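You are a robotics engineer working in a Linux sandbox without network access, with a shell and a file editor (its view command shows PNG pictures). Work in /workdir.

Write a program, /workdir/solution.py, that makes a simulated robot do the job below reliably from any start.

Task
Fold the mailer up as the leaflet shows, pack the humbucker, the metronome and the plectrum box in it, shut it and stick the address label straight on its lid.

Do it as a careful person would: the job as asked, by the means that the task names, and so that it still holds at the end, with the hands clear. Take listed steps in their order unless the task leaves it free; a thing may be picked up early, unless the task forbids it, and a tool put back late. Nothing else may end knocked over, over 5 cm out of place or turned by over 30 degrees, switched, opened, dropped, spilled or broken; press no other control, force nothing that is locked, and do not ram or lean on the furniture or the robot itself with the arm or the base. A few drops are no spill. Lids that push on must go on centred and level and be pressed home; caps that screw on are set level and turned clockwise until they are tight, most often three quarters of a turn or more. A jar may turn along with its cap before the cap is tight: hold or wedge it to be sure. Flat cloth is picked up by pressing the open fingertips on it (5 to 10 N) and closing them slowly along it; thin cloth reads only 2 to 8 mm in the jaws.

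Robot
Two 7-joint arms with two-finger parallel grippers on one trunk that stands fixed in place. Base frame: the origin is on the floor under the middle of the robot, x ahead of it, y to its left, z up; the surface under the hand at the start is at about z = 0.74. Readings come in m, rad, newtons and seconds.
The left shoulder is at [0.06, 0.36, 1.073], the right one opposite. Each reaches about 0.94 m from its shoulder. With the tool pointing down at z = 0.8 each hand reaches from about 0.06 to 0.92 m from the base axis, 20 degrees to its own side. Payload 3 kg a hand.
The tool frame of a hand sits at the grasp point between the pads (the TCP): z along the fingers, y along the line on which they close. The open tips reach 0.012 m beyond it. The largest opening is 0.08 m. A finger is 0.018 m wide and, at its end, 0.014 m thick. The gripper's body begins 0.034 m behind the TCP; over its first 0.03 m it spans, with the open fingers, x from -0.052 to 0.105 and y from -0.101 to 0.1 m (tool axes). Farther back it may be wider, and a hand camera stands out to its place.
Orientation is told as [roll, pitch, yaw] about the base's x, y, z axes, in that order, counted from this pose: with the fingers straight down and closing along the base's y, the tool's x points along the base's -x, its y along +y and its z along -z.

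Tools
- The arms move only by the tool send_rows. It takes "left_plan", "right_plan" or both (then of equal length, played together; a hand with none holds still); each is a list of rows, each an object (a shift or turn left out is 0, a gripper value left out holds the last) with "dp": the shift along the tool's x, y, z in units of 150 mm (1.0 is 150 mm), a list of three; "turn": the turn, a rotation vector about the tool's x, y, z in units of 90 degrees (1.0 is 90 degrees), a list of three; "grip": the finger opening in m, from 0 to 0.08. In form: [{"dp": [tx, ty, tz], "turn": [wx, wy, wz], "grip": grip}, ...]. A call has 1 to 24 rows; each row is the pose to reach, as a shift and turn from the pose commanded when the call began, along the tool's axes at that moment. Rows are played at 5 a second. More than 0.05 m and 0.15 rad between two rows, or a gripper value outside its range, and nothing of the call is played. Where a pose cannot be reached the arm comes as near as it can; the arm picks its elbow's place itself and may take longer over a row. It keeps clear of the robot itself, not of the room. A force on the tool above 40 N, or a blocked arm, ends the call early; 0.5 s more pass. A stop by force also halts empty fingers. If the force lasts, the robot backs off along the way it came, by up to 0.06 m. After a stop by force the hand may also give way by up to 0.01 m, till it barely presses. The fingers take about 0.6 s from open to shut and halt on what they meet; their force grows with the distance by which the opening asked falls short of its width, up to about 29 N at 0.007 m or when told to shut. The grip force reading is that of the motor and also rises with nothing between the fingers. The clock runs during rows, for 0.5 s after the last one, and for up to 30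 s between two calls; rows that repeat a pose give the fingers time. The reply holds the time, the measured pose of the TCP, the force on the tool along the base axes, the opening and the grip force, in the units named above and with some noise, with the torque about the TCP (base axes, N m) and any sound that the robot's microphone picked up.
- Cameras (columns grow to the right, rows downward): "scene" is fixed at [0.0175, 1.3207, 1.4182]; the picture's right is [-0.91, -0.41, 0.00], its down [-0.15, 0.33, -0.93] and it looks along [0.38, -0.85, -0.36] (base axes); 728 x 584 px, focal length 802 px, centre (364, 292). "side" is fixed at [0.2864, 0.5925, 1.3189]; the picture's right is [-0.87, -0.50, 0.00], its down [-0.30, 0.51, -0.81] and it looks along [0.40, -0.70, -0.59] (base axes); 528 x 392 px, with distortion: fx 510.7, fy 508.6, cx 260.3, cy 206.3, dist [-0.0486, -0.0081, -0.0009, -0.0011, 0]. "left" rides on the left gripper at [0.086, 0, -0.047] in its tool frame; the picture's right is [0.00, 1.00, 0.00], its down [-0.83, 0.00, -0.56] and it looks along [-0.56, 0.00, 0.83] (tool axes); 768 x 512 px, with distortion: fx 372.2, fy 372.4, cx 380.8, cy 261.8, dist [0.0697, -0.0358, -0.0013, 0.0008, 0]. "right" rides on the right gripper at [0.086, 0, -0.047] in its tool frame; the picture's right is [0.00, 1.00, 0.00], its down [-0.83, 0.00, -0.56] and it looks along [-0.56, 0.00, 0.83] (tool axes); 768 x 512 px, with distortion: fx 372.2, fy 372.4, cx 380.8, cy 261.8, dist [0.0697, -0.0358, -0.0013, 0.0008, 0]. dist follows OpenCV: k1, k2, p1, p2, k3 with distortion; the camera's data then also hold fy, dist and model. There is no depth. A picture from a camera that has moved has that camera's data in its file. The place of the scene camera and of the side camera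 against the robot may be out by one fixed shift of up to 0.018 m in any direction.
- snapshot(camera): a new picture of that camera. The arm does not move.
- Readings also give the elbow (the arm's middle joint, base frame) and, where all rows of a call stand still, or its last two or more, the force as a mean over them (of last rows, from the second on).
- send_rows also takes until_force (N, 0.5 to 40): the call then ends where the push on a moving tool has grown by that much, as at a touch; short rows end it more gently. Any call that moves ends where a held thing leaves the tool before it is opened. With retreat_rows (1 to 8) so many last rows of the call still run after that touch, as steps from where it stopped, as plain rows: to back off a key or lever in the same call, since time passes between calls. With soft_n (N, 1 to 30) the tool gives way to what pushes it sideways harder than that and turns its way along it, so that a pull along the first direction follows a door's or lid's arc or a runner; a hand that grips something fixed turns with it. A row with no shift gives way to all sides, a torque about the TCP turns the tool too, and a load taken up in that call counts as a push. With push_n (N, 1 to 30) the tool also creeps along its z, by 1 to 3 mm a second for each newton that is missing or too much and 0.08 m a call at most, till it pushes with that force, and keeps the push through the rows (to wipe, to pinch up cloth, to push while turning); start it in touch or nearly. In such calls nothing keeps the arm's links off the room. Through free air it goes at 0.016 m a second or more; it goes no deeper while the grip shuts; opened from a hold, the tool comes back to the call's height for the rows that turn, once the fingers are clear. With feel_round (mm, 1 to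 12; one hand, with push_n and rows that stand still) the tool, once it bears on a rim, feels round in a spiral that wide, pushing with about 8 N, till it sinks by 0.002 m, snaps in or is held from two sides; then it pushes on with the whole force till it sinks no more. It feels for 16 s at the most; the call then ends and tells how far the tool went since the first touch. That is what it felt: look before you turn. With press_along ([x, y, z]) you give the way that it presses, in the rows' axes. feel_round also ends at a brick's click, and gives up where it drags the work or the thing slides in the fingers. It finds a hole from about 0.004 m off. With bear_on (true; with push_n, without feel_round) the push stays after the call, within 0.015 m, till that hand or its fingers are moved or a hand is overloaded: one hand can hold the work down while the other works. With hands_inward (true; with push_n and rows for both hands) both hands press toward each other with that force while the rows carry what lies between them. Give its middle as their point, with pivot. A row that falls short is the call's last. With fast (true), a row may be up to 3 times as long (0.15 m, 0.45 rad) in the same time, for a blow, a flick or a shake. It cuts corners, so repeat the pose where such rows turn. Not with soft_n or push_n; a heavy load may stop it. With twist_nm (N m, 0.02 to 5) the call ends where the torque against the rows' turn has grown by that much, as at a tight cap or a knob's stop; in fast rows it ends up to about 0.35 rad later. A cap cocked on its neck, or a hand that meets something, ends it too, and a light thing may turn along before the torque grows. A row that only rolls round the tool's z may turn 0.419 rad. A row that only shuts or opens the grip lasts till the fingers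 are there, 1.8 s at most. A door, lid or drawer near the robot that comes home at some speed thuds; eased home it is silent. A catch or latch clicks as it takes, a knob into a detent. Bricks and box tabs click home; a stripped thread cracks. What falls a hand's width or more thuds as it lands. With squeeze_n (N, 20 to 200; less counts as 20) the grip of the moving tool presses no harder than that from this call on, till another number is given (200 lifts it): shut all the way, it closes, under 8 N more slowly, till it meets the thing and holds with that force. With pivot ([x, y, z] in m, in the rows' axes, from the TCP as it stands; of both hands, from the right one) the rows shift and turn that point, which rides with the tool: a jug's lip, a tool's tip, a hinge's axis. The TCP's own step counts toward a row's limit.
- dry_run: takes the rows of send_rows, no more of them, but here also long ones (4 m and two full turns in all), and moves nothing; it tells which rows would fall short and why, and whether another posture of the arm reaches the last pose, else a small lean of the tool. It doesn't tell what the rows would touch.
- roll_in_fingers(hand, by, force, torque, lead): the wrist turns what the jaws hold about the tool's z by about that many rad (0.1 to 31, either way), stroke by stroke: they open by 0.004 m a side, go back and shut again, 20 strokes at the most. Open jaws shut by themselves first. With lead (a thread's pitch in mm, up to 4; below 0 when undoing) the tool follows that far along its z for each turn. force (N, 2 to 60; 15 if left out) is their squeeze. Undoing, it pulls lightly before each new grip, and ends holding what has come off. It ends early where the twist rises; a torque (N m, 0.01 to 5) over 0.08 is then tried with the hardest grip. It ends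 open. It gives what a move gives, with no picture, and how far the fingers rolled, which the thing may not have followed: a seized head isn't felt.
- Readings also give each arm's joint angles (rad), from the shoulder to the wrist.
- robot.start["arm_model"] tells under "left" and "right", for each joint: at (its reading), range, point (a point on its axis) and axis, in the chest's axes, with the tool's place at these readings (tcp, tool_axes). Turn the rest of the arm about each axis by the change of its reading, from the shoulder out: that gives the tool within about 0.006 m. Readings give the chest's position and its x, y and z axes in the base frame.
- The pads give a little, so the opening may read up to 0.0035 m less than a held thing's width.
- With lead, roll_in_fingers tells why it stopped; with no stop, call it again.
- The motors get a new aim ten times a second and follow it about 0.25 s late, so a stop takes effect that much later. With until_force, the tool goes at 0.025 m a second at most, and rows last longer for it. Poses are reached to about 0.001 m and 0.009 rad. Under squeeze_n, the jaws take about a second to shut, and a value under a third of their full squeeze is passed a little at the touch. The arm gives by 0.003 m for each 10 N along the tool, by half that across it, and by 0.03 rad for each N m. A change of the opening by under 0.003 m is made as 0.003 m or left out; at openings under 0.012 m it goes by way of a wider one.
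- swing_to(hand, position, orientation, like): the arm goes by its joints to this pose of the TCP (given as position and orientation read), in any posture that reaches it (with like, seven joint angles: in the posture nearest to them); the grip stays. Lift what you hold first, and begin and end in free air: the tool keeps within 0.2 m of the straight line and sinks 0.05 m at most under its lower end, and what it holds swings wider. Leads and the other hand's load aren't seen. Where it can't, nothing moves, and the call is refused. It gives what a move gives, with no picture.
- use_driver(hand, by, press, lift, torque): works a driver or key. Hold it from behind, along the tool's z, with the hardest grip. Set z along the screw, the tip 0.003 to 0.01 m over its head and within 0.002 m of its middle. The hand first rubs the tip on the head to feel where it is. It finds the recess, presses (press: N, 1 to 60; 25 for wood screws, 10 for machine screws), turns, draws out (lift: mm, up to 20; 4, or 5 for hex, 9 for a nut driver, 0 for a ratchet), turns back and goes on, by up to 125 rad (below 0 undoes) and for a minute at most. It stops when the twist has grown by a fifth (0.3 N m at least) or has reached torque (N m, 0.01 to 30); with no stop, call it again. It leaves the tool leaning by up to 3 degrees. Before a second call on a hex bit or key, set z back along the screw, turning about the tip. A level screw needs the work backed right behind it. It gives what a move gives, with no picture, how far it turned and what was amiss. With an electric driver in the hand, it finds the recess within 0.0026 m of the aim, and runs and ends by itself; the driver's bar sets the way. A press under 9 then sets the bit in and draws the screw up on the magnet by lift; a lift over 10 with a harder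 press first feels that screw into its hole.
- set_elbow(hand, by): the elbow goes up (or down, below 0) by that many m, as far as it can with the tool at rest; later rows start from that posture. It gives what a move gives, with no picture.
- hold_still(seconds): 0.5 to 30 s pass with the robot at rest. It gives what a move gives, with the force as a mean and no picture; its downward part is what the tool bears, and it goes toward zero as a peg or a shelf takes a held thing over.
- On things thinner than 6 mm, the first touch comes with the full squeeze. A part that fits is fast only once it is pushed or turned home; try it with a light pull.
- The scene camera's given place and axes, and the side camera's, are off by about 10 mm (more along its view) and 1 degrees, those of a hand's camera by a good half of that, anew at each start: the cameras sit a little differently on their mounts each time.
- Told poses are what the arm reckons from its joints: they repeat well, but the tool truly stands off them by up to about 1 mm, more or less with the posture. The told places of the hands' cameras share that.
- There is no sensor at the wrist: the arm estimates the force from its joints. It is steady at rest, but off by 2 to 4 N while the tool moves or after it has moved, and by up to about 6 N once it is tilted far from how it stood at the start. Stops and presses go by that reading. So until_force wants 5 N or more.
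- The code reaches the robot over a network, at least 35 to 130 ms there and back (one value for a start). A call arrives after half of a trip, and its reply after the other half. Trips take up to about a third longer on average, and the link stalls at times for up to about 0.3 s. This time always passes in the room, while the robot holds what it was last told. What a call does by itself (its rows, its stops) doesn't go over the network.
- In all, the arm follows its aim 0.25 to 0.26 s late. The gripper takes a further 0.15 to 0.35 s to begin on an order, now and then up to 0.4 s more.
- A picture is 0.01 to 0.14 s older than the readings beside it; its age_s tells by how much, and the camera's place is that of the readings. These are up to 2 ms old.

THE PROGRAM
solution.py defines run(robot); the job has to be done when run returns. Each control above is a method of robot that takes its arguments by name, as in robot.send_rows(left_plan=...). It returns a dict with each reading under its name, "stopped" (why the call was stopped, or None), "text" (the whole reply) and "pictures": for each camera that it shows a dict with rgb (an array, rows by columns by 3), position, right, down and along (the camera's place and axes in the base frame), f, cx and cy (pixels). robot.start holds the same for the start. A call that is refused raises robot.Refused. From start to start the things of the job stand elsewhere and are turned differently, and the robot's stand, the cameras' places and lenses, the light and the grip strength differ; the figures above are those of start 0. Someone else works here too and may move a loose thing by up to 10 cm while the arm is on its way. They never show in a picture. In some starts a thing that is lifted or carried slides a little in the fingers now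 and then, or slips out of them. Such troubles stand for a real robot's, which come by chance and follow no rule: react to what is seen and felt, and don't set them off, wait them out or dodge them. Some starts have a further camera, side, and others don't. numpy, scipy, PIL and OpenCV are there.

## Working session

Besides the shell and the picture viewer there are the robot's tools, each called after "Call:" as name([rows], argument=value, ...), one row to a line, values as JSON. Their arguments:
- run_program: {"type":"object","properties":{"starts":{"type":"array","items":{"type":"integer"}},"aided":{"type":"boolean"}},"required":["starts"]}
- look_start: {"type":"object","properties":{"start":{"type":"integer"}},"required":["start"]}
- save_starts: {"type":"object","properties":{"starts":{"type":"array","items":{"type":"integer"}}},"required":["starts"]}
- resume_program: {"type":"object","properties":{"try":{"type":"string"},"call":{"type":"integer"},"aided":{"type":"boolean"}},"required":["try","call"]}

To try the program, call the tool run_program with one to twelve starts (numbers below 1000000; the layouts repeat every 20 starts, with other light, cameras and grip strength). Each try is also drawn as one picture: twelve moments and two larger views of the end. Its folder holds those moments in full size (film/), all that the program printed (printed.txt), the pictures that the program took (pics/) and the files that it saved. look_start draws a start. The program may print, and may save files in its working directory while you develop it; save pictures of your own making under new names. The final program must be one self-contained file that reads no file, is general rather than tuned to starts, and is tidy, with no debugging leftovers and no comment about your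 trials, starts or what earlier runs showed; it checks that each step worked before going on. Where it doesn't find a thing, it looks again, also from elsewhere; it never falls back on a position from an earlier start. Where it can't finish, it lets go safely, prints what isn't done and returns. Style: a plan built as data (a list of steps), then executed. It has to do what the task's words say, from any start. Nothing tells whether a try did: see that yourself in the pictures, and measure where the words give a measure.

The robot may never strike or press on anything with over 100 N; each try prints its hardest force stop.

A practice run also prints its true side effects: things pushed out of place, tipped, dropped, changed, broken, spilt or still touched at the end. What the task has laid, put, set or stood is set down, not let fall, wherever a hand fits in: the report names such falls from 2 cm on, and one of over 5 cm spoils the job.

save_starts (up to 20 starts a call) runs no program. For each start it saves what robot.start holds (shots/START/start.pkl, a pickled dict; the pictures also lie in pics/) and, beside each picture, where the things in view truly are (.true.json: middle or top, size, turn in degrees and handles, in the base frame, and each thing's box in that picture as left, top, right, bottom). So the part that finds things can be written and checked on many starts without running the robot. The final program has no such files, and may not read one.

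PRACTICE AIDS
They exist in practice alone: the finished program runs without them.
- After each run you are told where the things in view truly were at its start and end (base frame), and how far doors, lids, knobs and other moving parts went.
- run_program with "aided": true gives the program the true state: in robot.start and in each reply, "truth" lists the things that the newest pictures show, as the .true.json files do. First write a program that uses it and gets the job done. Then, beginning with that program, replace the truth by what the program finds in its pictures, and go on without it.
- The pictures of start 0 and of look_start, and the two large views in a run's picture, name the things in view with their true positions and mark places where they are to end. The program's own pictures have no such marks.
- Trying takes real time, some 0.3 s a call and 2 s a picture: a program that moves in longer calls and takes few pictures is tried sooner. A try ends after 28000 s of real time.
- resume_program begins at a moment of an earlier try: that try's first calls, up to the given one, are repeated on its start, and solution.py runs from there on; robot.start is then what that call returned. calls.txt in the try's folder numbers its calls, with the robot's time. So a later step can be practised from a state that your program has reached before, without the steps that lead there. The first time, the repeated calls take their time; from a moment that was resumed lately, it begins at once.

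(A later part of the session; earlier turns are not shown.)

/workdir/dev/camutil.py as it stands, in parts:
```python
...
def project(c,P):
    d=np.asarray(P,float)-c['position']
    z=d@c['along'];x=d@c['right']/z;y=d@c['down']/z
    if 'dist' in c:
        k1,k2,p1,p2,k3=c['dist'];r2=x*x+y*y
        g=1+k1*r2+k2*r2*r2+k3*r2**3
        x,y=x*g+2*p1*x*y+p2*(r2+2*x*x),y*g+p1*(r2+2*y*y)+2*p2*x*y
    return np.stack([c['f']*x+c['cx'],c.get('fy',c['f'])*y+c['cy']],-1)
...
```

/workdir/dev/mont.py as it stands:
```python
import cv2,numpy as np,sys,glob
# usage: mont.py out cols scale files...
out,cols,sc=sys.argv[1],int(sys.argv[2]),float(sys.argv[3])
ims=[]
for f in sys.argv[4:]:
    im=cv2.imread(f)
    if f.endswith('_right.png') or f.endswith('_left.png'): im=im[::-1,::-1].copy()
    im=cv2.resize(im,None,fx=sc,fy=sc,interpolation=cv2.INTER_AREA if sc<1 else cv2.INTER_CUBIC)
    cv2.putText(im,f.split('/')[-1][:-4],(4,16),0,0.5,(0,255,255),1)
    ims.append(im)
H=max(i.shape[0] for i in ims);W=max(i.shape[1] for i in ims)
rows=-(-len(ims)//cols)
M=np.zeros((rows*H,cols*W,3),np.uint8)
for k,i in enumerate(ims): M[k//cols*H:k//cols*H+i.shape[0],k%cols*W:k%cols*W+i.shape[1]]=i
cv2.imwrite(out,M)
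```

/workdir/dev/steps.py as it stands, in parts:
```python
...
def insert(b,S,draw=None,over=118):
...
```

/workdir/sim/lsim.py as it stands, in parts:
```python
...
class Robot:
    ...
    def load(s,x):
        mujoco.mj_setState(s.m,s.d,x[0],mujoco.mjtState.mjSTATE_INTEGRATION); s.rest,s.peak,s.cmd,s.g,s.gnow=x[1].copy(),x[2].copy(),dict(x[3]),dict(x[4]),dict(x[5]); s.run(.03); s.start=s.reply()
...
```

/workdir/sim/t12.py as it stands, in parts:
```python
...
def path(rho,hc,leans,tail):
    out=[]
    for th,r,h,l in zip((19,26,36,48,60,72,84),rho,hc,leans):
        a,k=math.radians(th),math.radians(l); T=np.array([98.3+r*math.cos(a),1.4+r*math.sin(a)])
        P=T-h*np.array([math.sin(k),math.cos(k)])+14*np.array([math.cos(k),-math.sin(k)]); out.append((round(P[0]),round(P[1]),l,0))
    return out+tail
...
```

Call:
run_program(starts=[1,5,8,11], aided=true)

```text
start 1: the program ran to its end; ended at 13 s after 16 calls; force stops 0; side effects: none; picture: runs/060_start1/film.png
truly, at the start (base frame, m): mailer middle [0.521, -0.018, 0.741], turned -91.0 degrees; humbucker middle [0.586, 0.333, 0.75], turned 125.0 degrees; mailer inside top [0.525, -0.018, 0.743], turned -91.0 degrees; metronome middle [0.635, 0.217, 0.749], turned 26.0 degrees; plectrum box middle [0.737, 0.342, 0.749], turned 141.0 degrees; address label middle [0.647, -0.33, 0.816], turned -109.0 degrees; power lead middle [0.575, 0.472, 0.742]; power plug middle [0.687, 0.451, 0.745], turned 90.0 degrees; power plug middle [0.687, 0.493, 0.745], turned 90.0 degrees; patch lead middle [0.573, 0.558, 0.743]; patch plug middle [0.694, 0.537, 0.746], turned 90.0 degrees; mailer right back ear middle [0.594, -0.137, 0.741], turned to 0.0 degrees (shut 90.0, open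 0.0); mailer right wall top middle [0.517, -0.172, 0.741], turned to 0.0 degrees (shut 90.0, open 0.0); mailer right inner wall middle [0.516, -0.201, 0.741], turned to 0.0 degrees (shut 90.0, open 0.0); mailer right lid wing middle [0.673, -0.128, 0.741], turned to 0.0 degrees (shut 90.0, open 0.0); patch plug middle [0.694, 0.579, 0.746], turned 90.0 degrees
truly, at the end (base frame, m): mailer middle [0.521, -0.018, 0.741], turned -91.0 degrees; humbucker middle [0.586, 0.333, 0.75], turned 125.0 degrees; mailer inside top [0.525, -0.018, 0.743], turned -91.0 degrees; metronome middle [0.635, 0.217, 0.749], turned 26.0 degrees; plectrum box middle [0.737, 0.342, 0.749], turned 141.0 degrees; address label middle [0.647, -0.33, 0.816], turned -109.0 degrees; mailer left inner wall middle [0.526, 0.166, 0.741], turned to 0.0 degrees (shut 90.0, open 0.0); mailer right inner wall middle [0.516, -0.201, 0.741], turned to 0.0 degrees (shut 90.0, open 0.0); mailer right wall top middle [0.517, -0.172, 0.741], turned to 0.0 degrees (shut 90.0, open 0.0); mailer right outer wall middle [0.518, -0.143, 0.741], turned to -0.0 degrees (shut 90.0, open 0.0); mailer right back ear middle [0.594, -0.137, 0.741], turned to 0.0 degrees (shut 90.0, open 0.0); mailer left wall top middle [0.525, 0.137, 0.741], turned to 0.0 degrees (shut 90.0, open 0.0); mailer left outer wall middle [0.524, 0.107, 0.741], turned to -0.0 degrees (shut 90.0, open 0.0); mailer left back ear middle [0.601, 0.098, 0.741], turned to 0.0 degrees (shut 90.0, open 0.0); mailer right lid wing middle [0.673, -0.128, 0.741], turned to 0.0 degrees (shut 90.0, open 0.0); mailer right front ear middle [0.441, -0.133, 0.741], turned to -0.0 degrees (shut 90.0, open 0.0)
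truly, parts that move: mailer right back ear turns from 90 (shut) to 0 (open) degrees: 0 at the start, 0 to 0 on the way, 0 at the end; mailer right wall top turns from 90 (shut) to 0 (open) degrees: 0 at the start, 0 to 0 on the way, 0 at the end; mailer right inner wall turns from 90 (shut) to 0 (open) degrees: 0 at the start, 0 to 0 on the way, 0 at the end; mailer right lid wing turns from 90 (shut) to 0 (open) degrees: 0 at the start, 0 to 0 on the way, 0 at the end; mailer right front ear turns from 90 (shut) to 0 (open) degrees: -0 at the start, -0 to -0 on the way, -0 at the end; mailer left inner wall turns from 90 (shut) to 0 (open) degrees: 0 at the start, 0 to 0 on the way, 0 at the end; mailer left front ear turns from 90 (shut) to 0 (open) degrees: -0 at the start, -0 to -0 on the way, -0 at the end; mailer right outer wall turns from 90 (shut) to 0 (open) degrees: -0 at the start, -0 to -0 on the way, -0 at the end

start 5: the program ran to its end; ended at 14 s after 16 calls; force stops 0; side effects: none; picture: runs/060_start5/film.png
truly, at the start (base frame, m): mailer middle [0.435, -0.168, 0.741], turned -80.0 degrees; humbucker middle [0.404, 0.271, 0.75], turned 83.0 degrees; mailer inside top [0.439, -0.167, 0.743], turned -80.0 degrees; metronome middle [0.59, 0.141, 0.749], turned 119.0 degrees; plectrum box middle [0.439, 0.181, 0.749], turned -26.0 degrees; address label middle [0.362, -0.435, 0.816], turned -105.0 degrees; mailer right back ear middle [0.531, -0.27, 0.741], turned to 0.0 degrees (shut 90.0, open 0.0); mailer right lid wing middle [0.606, -0.245, 0.741], turned to 0.0 degrees (shut 90.0, open 0.0); mailer right wall top middle [0.462, -0.321, 0.741], turned to -0.0 degrees (shut 90.0, open 0.0); mailer right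 outer wall middle [0.457, -0.291, 0.741], turned to -0.0 degrees (shut 90.0, open 0.0); power plug middle [0.487, 0.351, 0.745], turned 90.0 degrees; mailer right inner wall middle [0.467, -0.349, 0.741], turned to 0.0 degrees (shut 90.0, open 0.0); mailer lid middle [0.587, -0.141, 0.741], turned to -0.0 degrees (shut 90.0, open 0.0); mailer back wall middle [0.512, -0.154, 0.741], turned to -0.0 degrees (shut 90.0, open 0.0); power plug middle [0.487, 0.393, 0.745], turned 90.0 degrees; label feeder middle [0.413, -0.449, 0.777], turned -105.0 degrees
truly, at the end (base frame, m): mailer middle [0.435, -0.168, 0.741], turned -80.0 degrees; humbucker middle [0.404, 0.271, 0.75], turned 83.0 degrees; mailer inside top [0.439, -0.167, 0.743], turned -80.0 degrees; metronome middle [0.59, 0.141, 0.749], turned 119.0 degrees; plectrum box middle [0.439, 0.181, 0.749], turned -26.0 degrees; address label middle [0.362, -0.435, 0.816], turned -105.0 degrees; mailer lid middle [0.587, -0.141, 0.741], turned to -0.0 degrees (shut 90.0, open 0.0); mailer back wall middle [0.512, -0.154, 0.741], turned to -0.0 degrees (shut 90.0, open 0.0); mailer right lid wing middle [0.606, -0.245, 0.741], turned to 0.0 degrees (shut 90.0, open 0.0); mailer right back ear middle [0.531, -0.27, 0.741], turned to 0.0 degrees (shut 90.0, open 0.0); mailer tuck flap middle [0.659, -0.128, 0.741], turned to -0.0 degrees (shut 90.0, open 0.0); mailer right outer wall middle [0.457, -0.291, 0.741], turned to -0.0 degrees (shut 90.0, open 0.0); mailer left lid wing middle [0.569, -0.037, 0.741], turned to 0.0 degrees (shut 90.0, open 0.0); leaflet middle [0.808, -0.089, 0.873], turned -86.0 degrees; mailer right wall top middle [0.462, -0.321, 0.741], turned to -0.0 degrees (shut 90.0, open 0.0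); mailer left back ear middle [0.49, -0.039, 0.741], turned to 0.0 degrees (shut 90.0, open 0.0)
truly, parts that move: mailer right back ear turns from 90 (shut) to 0 (open) degrees: 0 at the start, 0 to 0 on the way, 0 at the end; mailer right lid wing turns from 90 (shut) to 0 (open) degrees: 0 at the start, 0 to 0 on the way, 0 at the end; mailer right wall top turns from 90 (shut) to 0 (open) degrees: -0 at the start, -0 to -0 on the way, -0 at the end; mailer right outer wall turns from 90 (shut) to 0 (open) degrees: -0 at the start, -0 to -0 on the way, -0 at the end; mailer right inner wall turns from 90 (shut) to 0 (open) degrees: 0 at the start, 0 to 0 on the way, 0 at the end; mailer lid turns from 90 (shut) to 0 (open) degrees: -0 at the start, -0 to -0 on the way, -0 at the end; mailer back wall turns from 90 (shut) to 0 (open) degrees: -0 at the start, -0 to -0 on the way, -0 at the end; mailer front wall turns from 90 (shut) to 0 (open) degrees: 0 at the start, 0 to 0 on the way, 0 at the end

start 8: the program ran to its end; ended at 14 s after 16 calls; force stops 0; side effects: none; picture: runs/060_start8/film.png
truly, at the start (base frame, m): mailer middle [0.582, -0.035, 0.741], turned -98.0 degrees; humbucker middle [0.574, 0.282, 0.75], turned -160.0 degrees; mailer inside top [0.586, -0.035, 0.743], turned -98.0 degrees; metronome middle [0.74, 0.198, 0.749], turned 95.0 degrees; plectrum box middle [0.475, 0.195, 0.749], turned -135.0 degrees; address label middle [0.493, -0.454, 0.816], turned -56.0 degrees; mailer right inner wall middle [0.555, -0.216, 0.741], turned to 0.0 degrees (shut 90.0, open 0.0); mailer right wall top middle [0.559, -0.188, 0.741], turned to -0.0 degrees (shut 90.0, open 0.0); mailer right outer wall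 middle [0.564, -0.158, 0.741], turned to -0.0 degrees (shut 90.0, open 0.0); label feeder middle [0.537, -0.424, 0.777], turned -56.0 degrees; mailer right front ear middle [0.489, -0.139, 0.741], turned to -0.0 degrees (shut 90.0, open 0.0); mailer right back ear middle [0.641, -0.162, 0.741], turned to 0.0 degrees (shut 90.0, open 0.0); mailer left inner wall middle [0.608, 0.147, 0.741], turned to 0.0 degrees (shut 90.0, open 0.0); power lead middle [0.525, 0.422, 0.742]; mailer left wall top middle [0.604, 0.119, 0.741], turned to -0.0 degrees (shut 90.0, open 0.0); mailer left front ear middle [0.523, 0.093, 0.741], turned to -0.0 degrees (shut 90.0, open 0.0)
truly, at the end (base frame, m): mailer middle [0.582, -0.035, 0.741], turned -98.0 degrees; humbucker middle [0.574, 0.282, 0.75], turned -160.0 degrees; mailer inside top [0.586, -0.035, 0.743], turned -98.0 degrees; metronome middle [0.74, 0.198, 0.749], turned 95.0 degrees; plectrum box middle [0.475, 0.195, 0.749], turned -135.0 degrees; address label middle [0.493, -0.454, 0.816], turned -56.0 degrees; mailer right wall top middle [0.559, -0.188, 0.741], turned to -0.0 degrees (shut 90.0, open 0.0); mailer right inner wall middle [0.555, -0.216, 0.741], turned to 0.0 degrees (shut 90.0, open 0.0); mailer right outer wall middle [0.564, -0.158, 0.741], turned to -0.0 degrees (shut 90.0, open 0.0); mailer left inner wall middle [0.608, 0.147, 0.741], turned to 0.0 degrees (shut 90.0, open 0.0); mailer left wall top middle [0.604, 0.119, 0.741], turned to -0.0 degrees (shut 90.0, open 0.0); mailer right back ear middle [0.641, -0.162, 0.741], turned to 0.0 degrees (shut 90.0, open 0.0); mailer right front ear middle [0.489, -0.139, 0.741], turned to -0.0 degrees (shut 90.0, open 0.0); mailer left front ear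 middle [0.523, 0.093, 0.741], turned to -0.0 degrees (shut 90.0, open 0.0); mailer left outer wall middle [0.6, 0.089, 0.741], turned to -0.0 degrees (shut 90.0, open 0.0); mailer right lid wing middle [0.72, -0.162, 0.741], turned to 0.0 degrees (shut 90.0, open 0.0)
truly, parts that move: mailer right inner wall turns from 90 (shut) to 0 (open) degrees: 0 at the start, 0 to 0 on the way, 0 at the end; mailer right wall top turns from 90 (shut) to 0 (open) degrees: -0 at the start, -0 to -0 on the way, -0 at the end; mailer right outer wall turns from 90 (shut) to 0 (open) degrees: -0 at the start, -0 to -0 on the way, -0 at the end; mailer right front ear turns from 90 (shut) to 0 (open) degrees: -0 at the start, -0 to -0 on the way, -0 at the end; mailer right back ear turns from 90 (shut) to 0 (open) degrees: 0 at the start, 0 to 0 on the way, 0 at the end; mailer left inner wall turns from 90 (shut) to 0 (open) degrees: 0 at the start, 0 to 0 on the way, 0 at the end; mailer left wall top turns from 90 (shut) to 0 (open) degrees: -0 at the start, -0 to -0 on the way, -0 at the end; mailer left front ear turns from 90 (shut) to 0 (open) degrees: -0 at the start, -0 to -0 on the way, -0 at the end

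start 11: the program ran to its end; ended at 14 s after 16 calls; force stops 0; side effects: none; picture: runs/060_start11/film.png
truly, at the start (base frame, m): mailer middle [0.375, 0.01, 0.741], turned -116.0 degrees; humbucker middle [0.59, 0.361, 0.75], turned 70.0 degrees; mailer inside top [0.378, 0.008, 0.743], turned -116.0 degrees; metronome middle [0.535, 0.266, 0.749], turned -12.0 degrees; plectrum box middle [0.439, 0.265, 0.749], turned -18.0 degrees; address label middle [0.543, -0.342, 0.816], turned -123.0 degrees; mailer left inner wall middle [0.454, 0.176, 0.741], turned to 0.0 degrees (shut 90.0, open 0.0); mailer left wall top middle [0.442, 0.15, 0.741], turned to -0.0 degrees (shut 90.0, open 0.0); power plug middle [0.487, 0.451, 0.745], turned 90.0 degrees; mailer lid middle [0.514, -0.057, 0.741], turned to -0.0 degrees (shut 90.0, open 0.0); mailer left outer wall middle [0.429, 0.123, 0.741], turned to -0.0 degrees (shut 90.0, open 0.0); mailer back wall middle [0.445, -0.024, 0.741], turned to -0.0 degrees (shut 90.0, open 0.0); mailer right lid wing middle [0.469, -0.153, 0.741], turned to 0.0 degrees (shut 90.0, open 0.0); mailer tuck flap middle [0.58, -0.088, 0.741], turned to -0.0 degrees (shut 90.0, open 0.0); mailer right back ear middle [0.393, -0.129, 0.741], turned to 0.0 degrees (shut 90.0, open 0.0); mailer left back ear middle [0.495, 0.083, 0.741], turned to 0.0 degrees (shut 90.0, open 0.0)
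truly, at the end (base frame, m): mailer middle [0.375, 0.01, 0.741], turned -116.0 degrees; humbucker middle [0.59, 0.361, 0.75], turned 70.0 degrees; mailer inside top [0.378, 0.008, 0.743], turned -116.0 degrees; metronome middle [0.535, 0.266, 0.749], turned -12.0 degrees; plectrum box middle [0.439, 0.265, 0.749], turned -18.0 degrees; address label middle [0.543, -0.342, 0.816], turned -123.0 degrees; mailer right lid wing middle [0.469, -0.153, 0.741], turned to 0.0 degrees (shut 90.0, open 0.0); mailer tuck flap middle [0.58, -0.088, 0.741], turned to -0.0 degrees (shut 90.0, open 0.0); mailer left inner wall middle [0.454, 0.176, 0.741], turned to 0.0 degrees (shut 90.0, open 0.0); label feeder middle [0.587, -0.371, 0.777], turned -123.0 degrees; leaflet middle [0.792, -0.112, 0.873], turned -90.0 degrees; mailer left wall top middle [0.442, 0.15, 0.741], turned to -0.0 degrees (shut 90.0, open 0.0); mailer left back ear middle [0.495, 0.083, 0.741], turned to 0.0 degrees (shut 90.0, open 0.0); mailer lid middle [0.514, -0.057, 0.741], turned to -0.0 degrees (shut 90.0, open 0.0); mailer left outer wall middle [0.429, 0.123, 0.741], turned to -0.0 degrees (shut 90.0, open 0.0); mailer left lid wing middle [0.561, 0.038, 0.741], turned to 0.0 degrees (shut 90.0, open 0.0)
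truly, parts that move: mailer left inner wall turns from 90 (shut) to 0 (open) degrees: 0 at the start, 0 to 0 on the way, 0 at the end; mailer left wall top turns from 90 (shut) to 0 (open) degrees: -0 at the start, -0 to -0 on the way, -0 at the end; mailer lid turns from 90 (shut) to 0 (open) degrees: -0 at the start, -0 to -0 on the way, -0 at the end; mailer left outer wall turns from 90 (shut) to 0 (open) degrees: -0 at the start, -0 to -0 on the way, -0 at the end; mailer back wall turns from 90 (shut) to 0 (open) degrees: -0 at the start, -0 to -0 on the way, -0 at the end; mailer right lid wing turns from 90 (shut) to 0 (open) degrees: 0 at the start, 0 to 0 on the way, 0 at the end; mailer tuck flap turns from 90 (shut) to 0 (open) degrees: -0 at the start, -0 to -0 on the way, -0 at the end; mailer right back ear turns from 90 (shut) to 0 (open) degrees: 0 at the start, 0 to 0 on the way, 0 at the end
```

```bash
cd /workdir; ls runs/060_start1/pics | head -50; cat runs/060_start1/pics/003_left.json 2>/dev/null | head -c 1200; grep -v '^ *$' runs/060_start1/printed.txt | cut -c1-330; python dev/mont.py v/a.png 4 0.5 $(ls runs/060_start1/pics/0*_left.png | tail -4) $(ls runs/060_start1/pics/0*_right.png | tail -4) $(ls runs/060_start11/pics/0*_left.png | tail -4) $(ls runs/060_start11/pics/0*_right.png | tail -4)
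```

```text
000_left.json
000_left.png
000_right.json
000_right.png
000_scene.json
000_scene.png
000_side.json
000_side.png
003_left.json
003_left.png
004_right.json
004_right.png
008_left.json
008_left.png
009_right.json
009_right.png
012_left.json
012_left.png
013_right.json
013_right.png
017_left.json
017_left.png
018_right.json
018_right.png
{"position": [0.3668, 0.1997, 1.1532], "right": [-0.0077, 1.0, 0.001], "down": [0.9597, 0.007, 0.2809], "along": [0.2809, 0.0032, -0.9597], "f": 372.2, "cx": 380.8, "cy": 261.8, "fy": 372.4, "dist": [0.0697, -0.0358, -0.0013, 0.0008, 0], "model": "radial", "age_s": 0.037}POSE left [0.4336, 0.2002, 1.0812] [0.002, 0.314, 0.005] [0.136, -0.258, 0.202, 2.279, 0.15, 1.415, 0.284] 0.037
TRUTH [('mailer', [0.521, -0.018, 0.741], -91.0, None), ('humbucker', [0.586, 0.333, 0.75], 125.0, None), ('mailer inside', None, -91.0, None), ('metronome', [0.635, 0.217, 0.749], 26.0, None), ('plectrum box', [0.737, 0.342, 0.749], 141.0, None), ('address label', [0.647, -0.33, 0.816], -109.0, None), ('mailer right front ear',
POSE right [0.4338, -0.1997, 1.0816] [0.0, 0.316, -0.002] [0.251, -0.253, 0.096, 2.278, 0.131, 1.415, 0.302] 0.03
TRUTH [('mailer', [0.521, -0.018, 0.741], -91.0, None), ('humbucker', [0.586, 0.333, 0.75], 125.0, None), ('mailer inside', None, -91.0, None), ('metronome', [0.635, 0.217, 0.749], 26.0, None), ('plectrum box', [0.737, 0.342, 0.749], 141.0, None), ('address label', [0.647, -0.33, 0.816], -109.0, None), ('mailer right front ear',
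POSE left [0.4497, 0.1694, 0.942] [0.002, -0.002, -0.698] [0.229, -0.133, 0.232, 2.595, 0.045, 0.674, -0.278] 0.05
TRUTH [('mailer', [0.521, -0.018, 0.741], -91.0, None), ('humbucker', [0.586, 0.333, 0.75], 125.0, None), ('mailer inside', None, -91.0, None), ('metronome', [0.635, 0.217, 0.749], 26.0, None), ('plectrum box', [0.737, 0.342, 0.749], 141.0, None), ('address label', [0.647, -0.33, 0.816], -109.0, None), ('mailer right front ear',
POSE right [0.4495, -0.1699, 0.942] [0.005, 0.002, 0.695] [0.335, -0.131, 0.12, 2.594, 0.031, 0.679, -0.264] 0.033
TRUTH [('mailer', [0.521, -0.018, 0.741], -91.0, None), ('humbucker', [0.586, 0.333, 0.75], 125.0, None), ('mailer inside', None, -91.0, None), ('metronome', [0.635, 0.217, 0.749], 26.0, None), ('plectrum box', [0.737, 0.342, 0.749], 141.0, None), ('address label', [0.647, -0.33, 0.816], -109.0, None), ('mailer right front ear',
POSE left [0.5199, 0.1696, 1.0115] [-0.002, -0.004, -1.567] [0.246, -0.075, 0.143, 2.321, 0.019, 0.895, -1.189] 0.053
TRUTH [('mailer', [0.521, -0.018, 0.741], -91.0, None), ('humbucker', [0.586, 0.333, 0.75], 125.0, None), ('mailer inside', None, -91.0, None), ('metronome', [0.635, 0.217, 0.749], 26.0, None), ('plectrum box', [0.737, 0.342, 0.749], 141.0, None), ('address label', [0.647, -0.33, 0.816], -109.0, None), ('mailer left inner wall',
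POSE right [0.52, -0.1703, 1.012] [-0.002, 0.0, 1.571] [0.349, -0.077, 0.042, 2.323, 0.003, 0.894, -1.183] 0.056
TRUTH [('mailer', [0.521, -0.018, 0.741], -91.0, None), ('humbucker', [0.586, 0.333, 0.75], 125.0, None), ('mailer inside', None, -91.0, None), ('metronome', [0.635, 0.217, 0.749], 26.0, None), ('plectrum box', [0.737, 0.342, 0.749], 141.0, None), ('address label', [0.647, -0.33, 0.816], -109.0, None), ('mailer left inner wall',
POSE left [0.56, 0.1902, 1.0421] [0.0, -0.002, -2.791] [0.244, -0.026, 0.082, 2.178, 0.005, 0.991, -2.466] 0.056
TRUTH [('mailer', [0.521, -0.018, 0.741], -91.0, None), ('humbucker', [0.586, 0.333, 0.75], 125.0, None), ('mailer inside', None, -91.0, None), ('metronome', [0.635, 0.217, 0.749], 26.0, None), ('plectrum box', [0.737, 0.342, 0.749], 141.0, None), ('address label', [0.647, -0.33, 0.816], -109.0, None), ('mailer left inner wall',
POSE right [0.5598, -0.1902, 1.0418] [-0.002, -0.004, 2.791] [0.342, -0.026, -0.016, 2.18, 0.003, 0.99, -2.464] 0.049
TRUTH [('mailer', [0.521, -0.018, 0.741], -91.0, None), ('humbucker', [0.586, 0.333, 0.75], 125.0, None), ('mailer inside', None, -91.0, None), ('metronome', [0.635, 0.217, 0.749], 26.0, None), ('plectrum box', [0.737, 0.342, 0.749], 141.0, None), ('address label', [0.647, -0.33, 0.816], -109.0, None), ('mailer left inner wall',
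```

View /workdir/v/a.png

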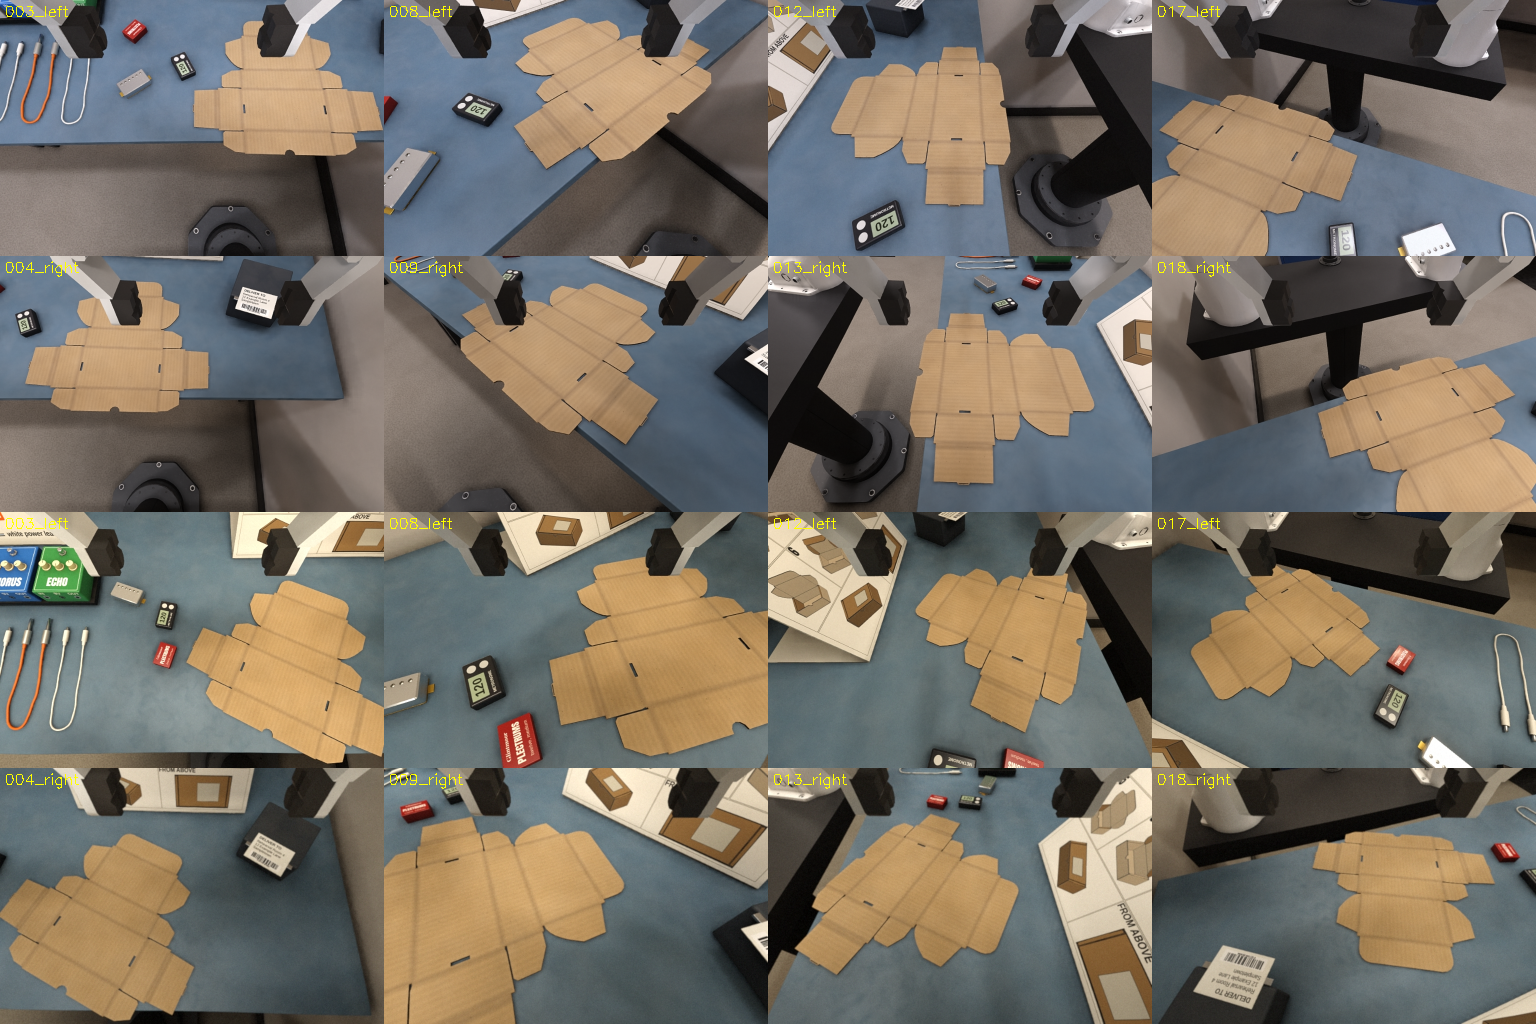

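```bash
cd /workdir; cat > dev/col.py <<'E'
import sys,glob,json,numpy as np,cv2
sys.path.insert(0,'dev'); from camutil import *
def med(c,P):
    uv=project(c,P).round().astype(int); ok=(uv[:,0]>0)&(uv[:,0]<767)&(uv[:,1]>150)&(uv[:,1]<511)
    return np.median(c['rgb'][uv[ok,1],uv[ok,0]],0) if ok.sum()>5 else np.full(3,np.nan)
for f in [f'shots/{n}/pics/000_{h}.png' for n in range(20) for h in('left','right')]+sorted(glob.glob('runs/060_start1/pics/0*_left.png')+glob.glob('runs/060_start11/pics/0*_left.png')):
    c=load(f); a=c['rgb'].reshape(-1,3).astype(float); d=np.log((a[:,2]+8)/(a[:,0]+8))
    t=np.median(a[d>np.quantile(d,.85)],0); k=a[(d<np.quantile(d,.85)-.85)&(a[:,0]>90)&(a[:,1]>.6*a[:,0])]
    k=np.median(k,0) if len(k)>500 else t*np.nan
    print(f[-28:],t,k,np.round(k/t,2),np.round(np.log(k[0]/k[2]*t[2]/t[0]),2))
E
python dev/col.py 2>/dev/null
```

```text
shots/0/pics/000_left.png [ 80.  97. 109.] [147. 108.  72.] [1.84 1.11 0.66] 1.02
shots/0/pics/000_right.png [ 88. 106. 121.] [152. 112.  69.] [1.73 1.06 0.57] 1.11
shots/1/pics/000_left.png [ 91. 113. 137.] [130.  97.  67.] [1.43 0.86 0.49] 1.07
shots/1/pics/000_right.png [ 72.  87. 102.] [129.  95.  61.] [1.79 1.09 0.6 ] 1.1
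shots/2/pics/000_left.png [ 79.  92. 104.] [184. 140.  90.] [2.33 1.52 0.87] 0.99
shots/2/pics/000_right.png [77. 86. 93.] [156. 115.  71.] [2.03 1.34 0.76] 0.98
shots/3/pics/000_left.png [ 76.  95. 109.] [134. 100.  60.] [1.76 1.05 0.55] 1.16
shots/3/pics/000_right.png [72. 86. 94.] [162. 119.  72.] [2.25 1.38 0.77] 1.08
shots/4/pics/000_left.png [ 69.  88. 102.] [169. 138.  92.] [2.45 1.57 0.9 ] 1.0
shots/4/pics/000_right.png [ 78.  93. 104.] [126.  90.  53.] [1.62 0.97 0.51] 1.15
shots/5/pics/000_left.png [63. 79. 85.] [146. 106.  59.] [2.32 1.34 0.69] 1.21
shots/5/pics/000_right.png [61. 72. 75.] [149. 108.  60.] [2.44 1.5  0.8 ] 1.12
shots/6/pics/000_left.png [ 87. 103. 115.] [184. 143.  92.] [2.11 1.39 0.8 ] 0.97
shots/6/pics/000_right.png [70. 79. 88.] [150. 104.  62.] [2.14 1.32 0.7 ] 1.11
shots/7/pics/000_left.png [ 81. 100. 114.] [128.  95.  60.] [1.58 0.95 0.53] 1.1
shots/7/pics/000_right.png [ 77.  89. 101.] [154. 112.  72.] [2.   1.26 0.71] 1.03
shots/8/pics/000_left.png [ 88. 100. 110.] [138.  94.  53.] [1.57 0.94 0.48] 1.18
shots/8/pics/000_right.png [ 84.  93. 100.] [148. 101.  57.] [1.76 1.09 0.57] 1.13
shots/9/pics/000_left.png [ 75.  96. 112.] [127.  97.  62.] [1.69 1.01 0.55] 1.12
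shots/9/pics/000_right.png [105. 116. 122.] [183. 126.  72.] [1.74 1.09 0.59] 1.08
shots/10/pics/000_left.png [ 89. 105. 115.] [127.  90.  51.] [1.43 0.86 0.44] 1.17
shots/10/pics/000_right.png [72. 86. 96.] [132.  97.  61.] [1.83 1.13 0.64] 1.06
shots/11/pics/000_left.png [ 88. 104. 109.] [167. 129.  79.] [1.9  1.24 0.72] 0.96
shots/11/pics/000_right.png [ 88. 105. 112.] [160. 124.  76.] [1.82 1.18 0.68] 0.99
shots/12/pics/000_left.png [ 84. 103. 118.] [153. 114.  69.] [1.82 1.11 0.58] 1.14
shots/12/pics/000_right.png [65. 80. 90.] [149. 112.  69.] [2.29 1.4  0.77] 1.1
shots/13/pics/000_left.png [ 85. 102. 116.] [157. 113.  68.] [1.85 1.11 0.59] 1.15
shots/13/pics/000_right.png [67. 78. 84.] [143. 102.  58.] [2.13 1.31 0.69] 1.13
shots/14/pics/000_left.png [102. 120. 132.] [167. 123.  74.] [1.64 1.02 0.56] 1.07
shots/14/pics/000_right.png [101. 118. 129.] [188. 138.  86.] [1.86 1.17 0.67] 1.03
shots/15/pics/000_left.png [104. 133. 157.] [142. 107.  71.] [1.37 0.8  0.45] 1.11
shots/15/pics/000_right.png [75. 88. 97.] [186. 135.  82.] [2.48 1.53 0.85] 1.08
shots/16/pics/000_left.png [ 83.  96. 104.] [169. 127.  79.] [2.04 1.32 0.76] 0.99
shots/16/pics/000_right.png [69. 78. 82.] [139.  99.  58.] [2.01 1.27 0.71] 1.05
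shots/17/pics/000_left.png [105. 115. 124.] [122.  82.  48.] [1.16 0.71 0.39] 1.1
shots/17/pics/000_right.png [78. 89. 95.] [124.  86.  48.] [1.59 0.97 0.51] 1.15
shots/18/pics/000_left.png [ 90. 108. 126.] [132.  95.  59.] [1.47 0.88 0.47] 1.14
shots/18/pics/000_right.png [ 76.  93. 110.] [167. 132.  90.] [2.2  1.42 0.82] 0.99
shots/19/pics/000_left.png [ 77.  94. 107.] [157. 113.  66.] [2.04 1.2  0.62] 1.2
shots/19/pics/000_right.png [56. 64. 69.] [143. 100.  57.] [2.55 1.56 0.83] 1.13
060_start1/pics/000_left.png [ 91. 113. 137.] [130.  97.  67.] [1.43 0.86 0.49] 1.07
060_start1/pics/003_left.png [102. 123. 148.] [nan nan nan] [nan nan nan] nan
060_start1/pics/008_left.png [ 98. 118. 142.] [111.  85.  61.] [1.13 0.72 0.43] 0.97
060_start1/pics/012_left.png [ 97. 117. 140.] [137. 103.  68.] [1.41 0.88 0.49] 1.07
060_start1/pics/017_left.png [106. 122. 143.] [nan nan nan] [nan nan nan] nan
60_start11/pics/000_left.png [ 88. 104. 109.] [167. 129.  79.] [1.9  1.24 0.72] 0.96
60_start11/pics/003_left.png [105. 123. 128.] [179. 131.  75.] [1.7  1.07 0.59] 1.07
60_start11/pics/008_left.png [ 95. 112. 116.] [175. 135.  82.] [1.84 1.21 0.71] 0.96
60_start11/pics/012_left.png [ 92. 108. 111.] [153. 110.  64.] [1.66 1.02 0.58] 1.06
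60_start11/pics/017_left.png [ 86.  98. 100.] [116.  82.  45.] [1.35 0.84 0.45] 1.1
```

```bash
cd /workdir; cat > dev/col.py <<'E'
import sys,glob,json,numpy as np,cv2
sys.path.insert(0,'dev'); from camutil import *
ims=[]
for f in ['runs/060_start1/pics/003_left.png','runs/060_start11/pics/003_left.png','runs/060_start8/pics/008_left.png','runs/060_start5/pics/004_right.png','shots/17/pics/000_left.png','shots/9/pics/000_left.png']:
    c=load(f); a=cv2.GaussianBlur(c['rgb'].astype(np.float32),(0,0),1)+8; d=np.log(a[...,0]/a[...,2])
    ok=a.min(2)>45
    t=np.quantile(d[ok],.12); print(f,t)
    m=cv2.applyColorMap(np.clip((d-t+.2)/1.4*255,0,255).astype(np.uint8),cv2.COLORMAP_TURBO)
    ims.append(cv2.resize(np.vstack([c['rgb'][...,::-1],m]),None,fx=.62,fy=.62,interpolation=cv2.INTER_AREA))
cv2.imwrite('v/a.png',np.vstack([np.hstack(ims[:3]),np.hstack(ims[3:])]))
E
python dev/col.py
```

```text
runs/060_start1/pics/003_left.png -0.33422178
runs/060_start11/pics/003_left.png -0.15706833
runs/060_start8/pics/008_left.png -0.1731854
runs/060_start5/pics/004_right.png -0.18143356
shots/17/pics/000_left.png -0.13497242
shots/9/pics/000_left.png -0.3217552
```

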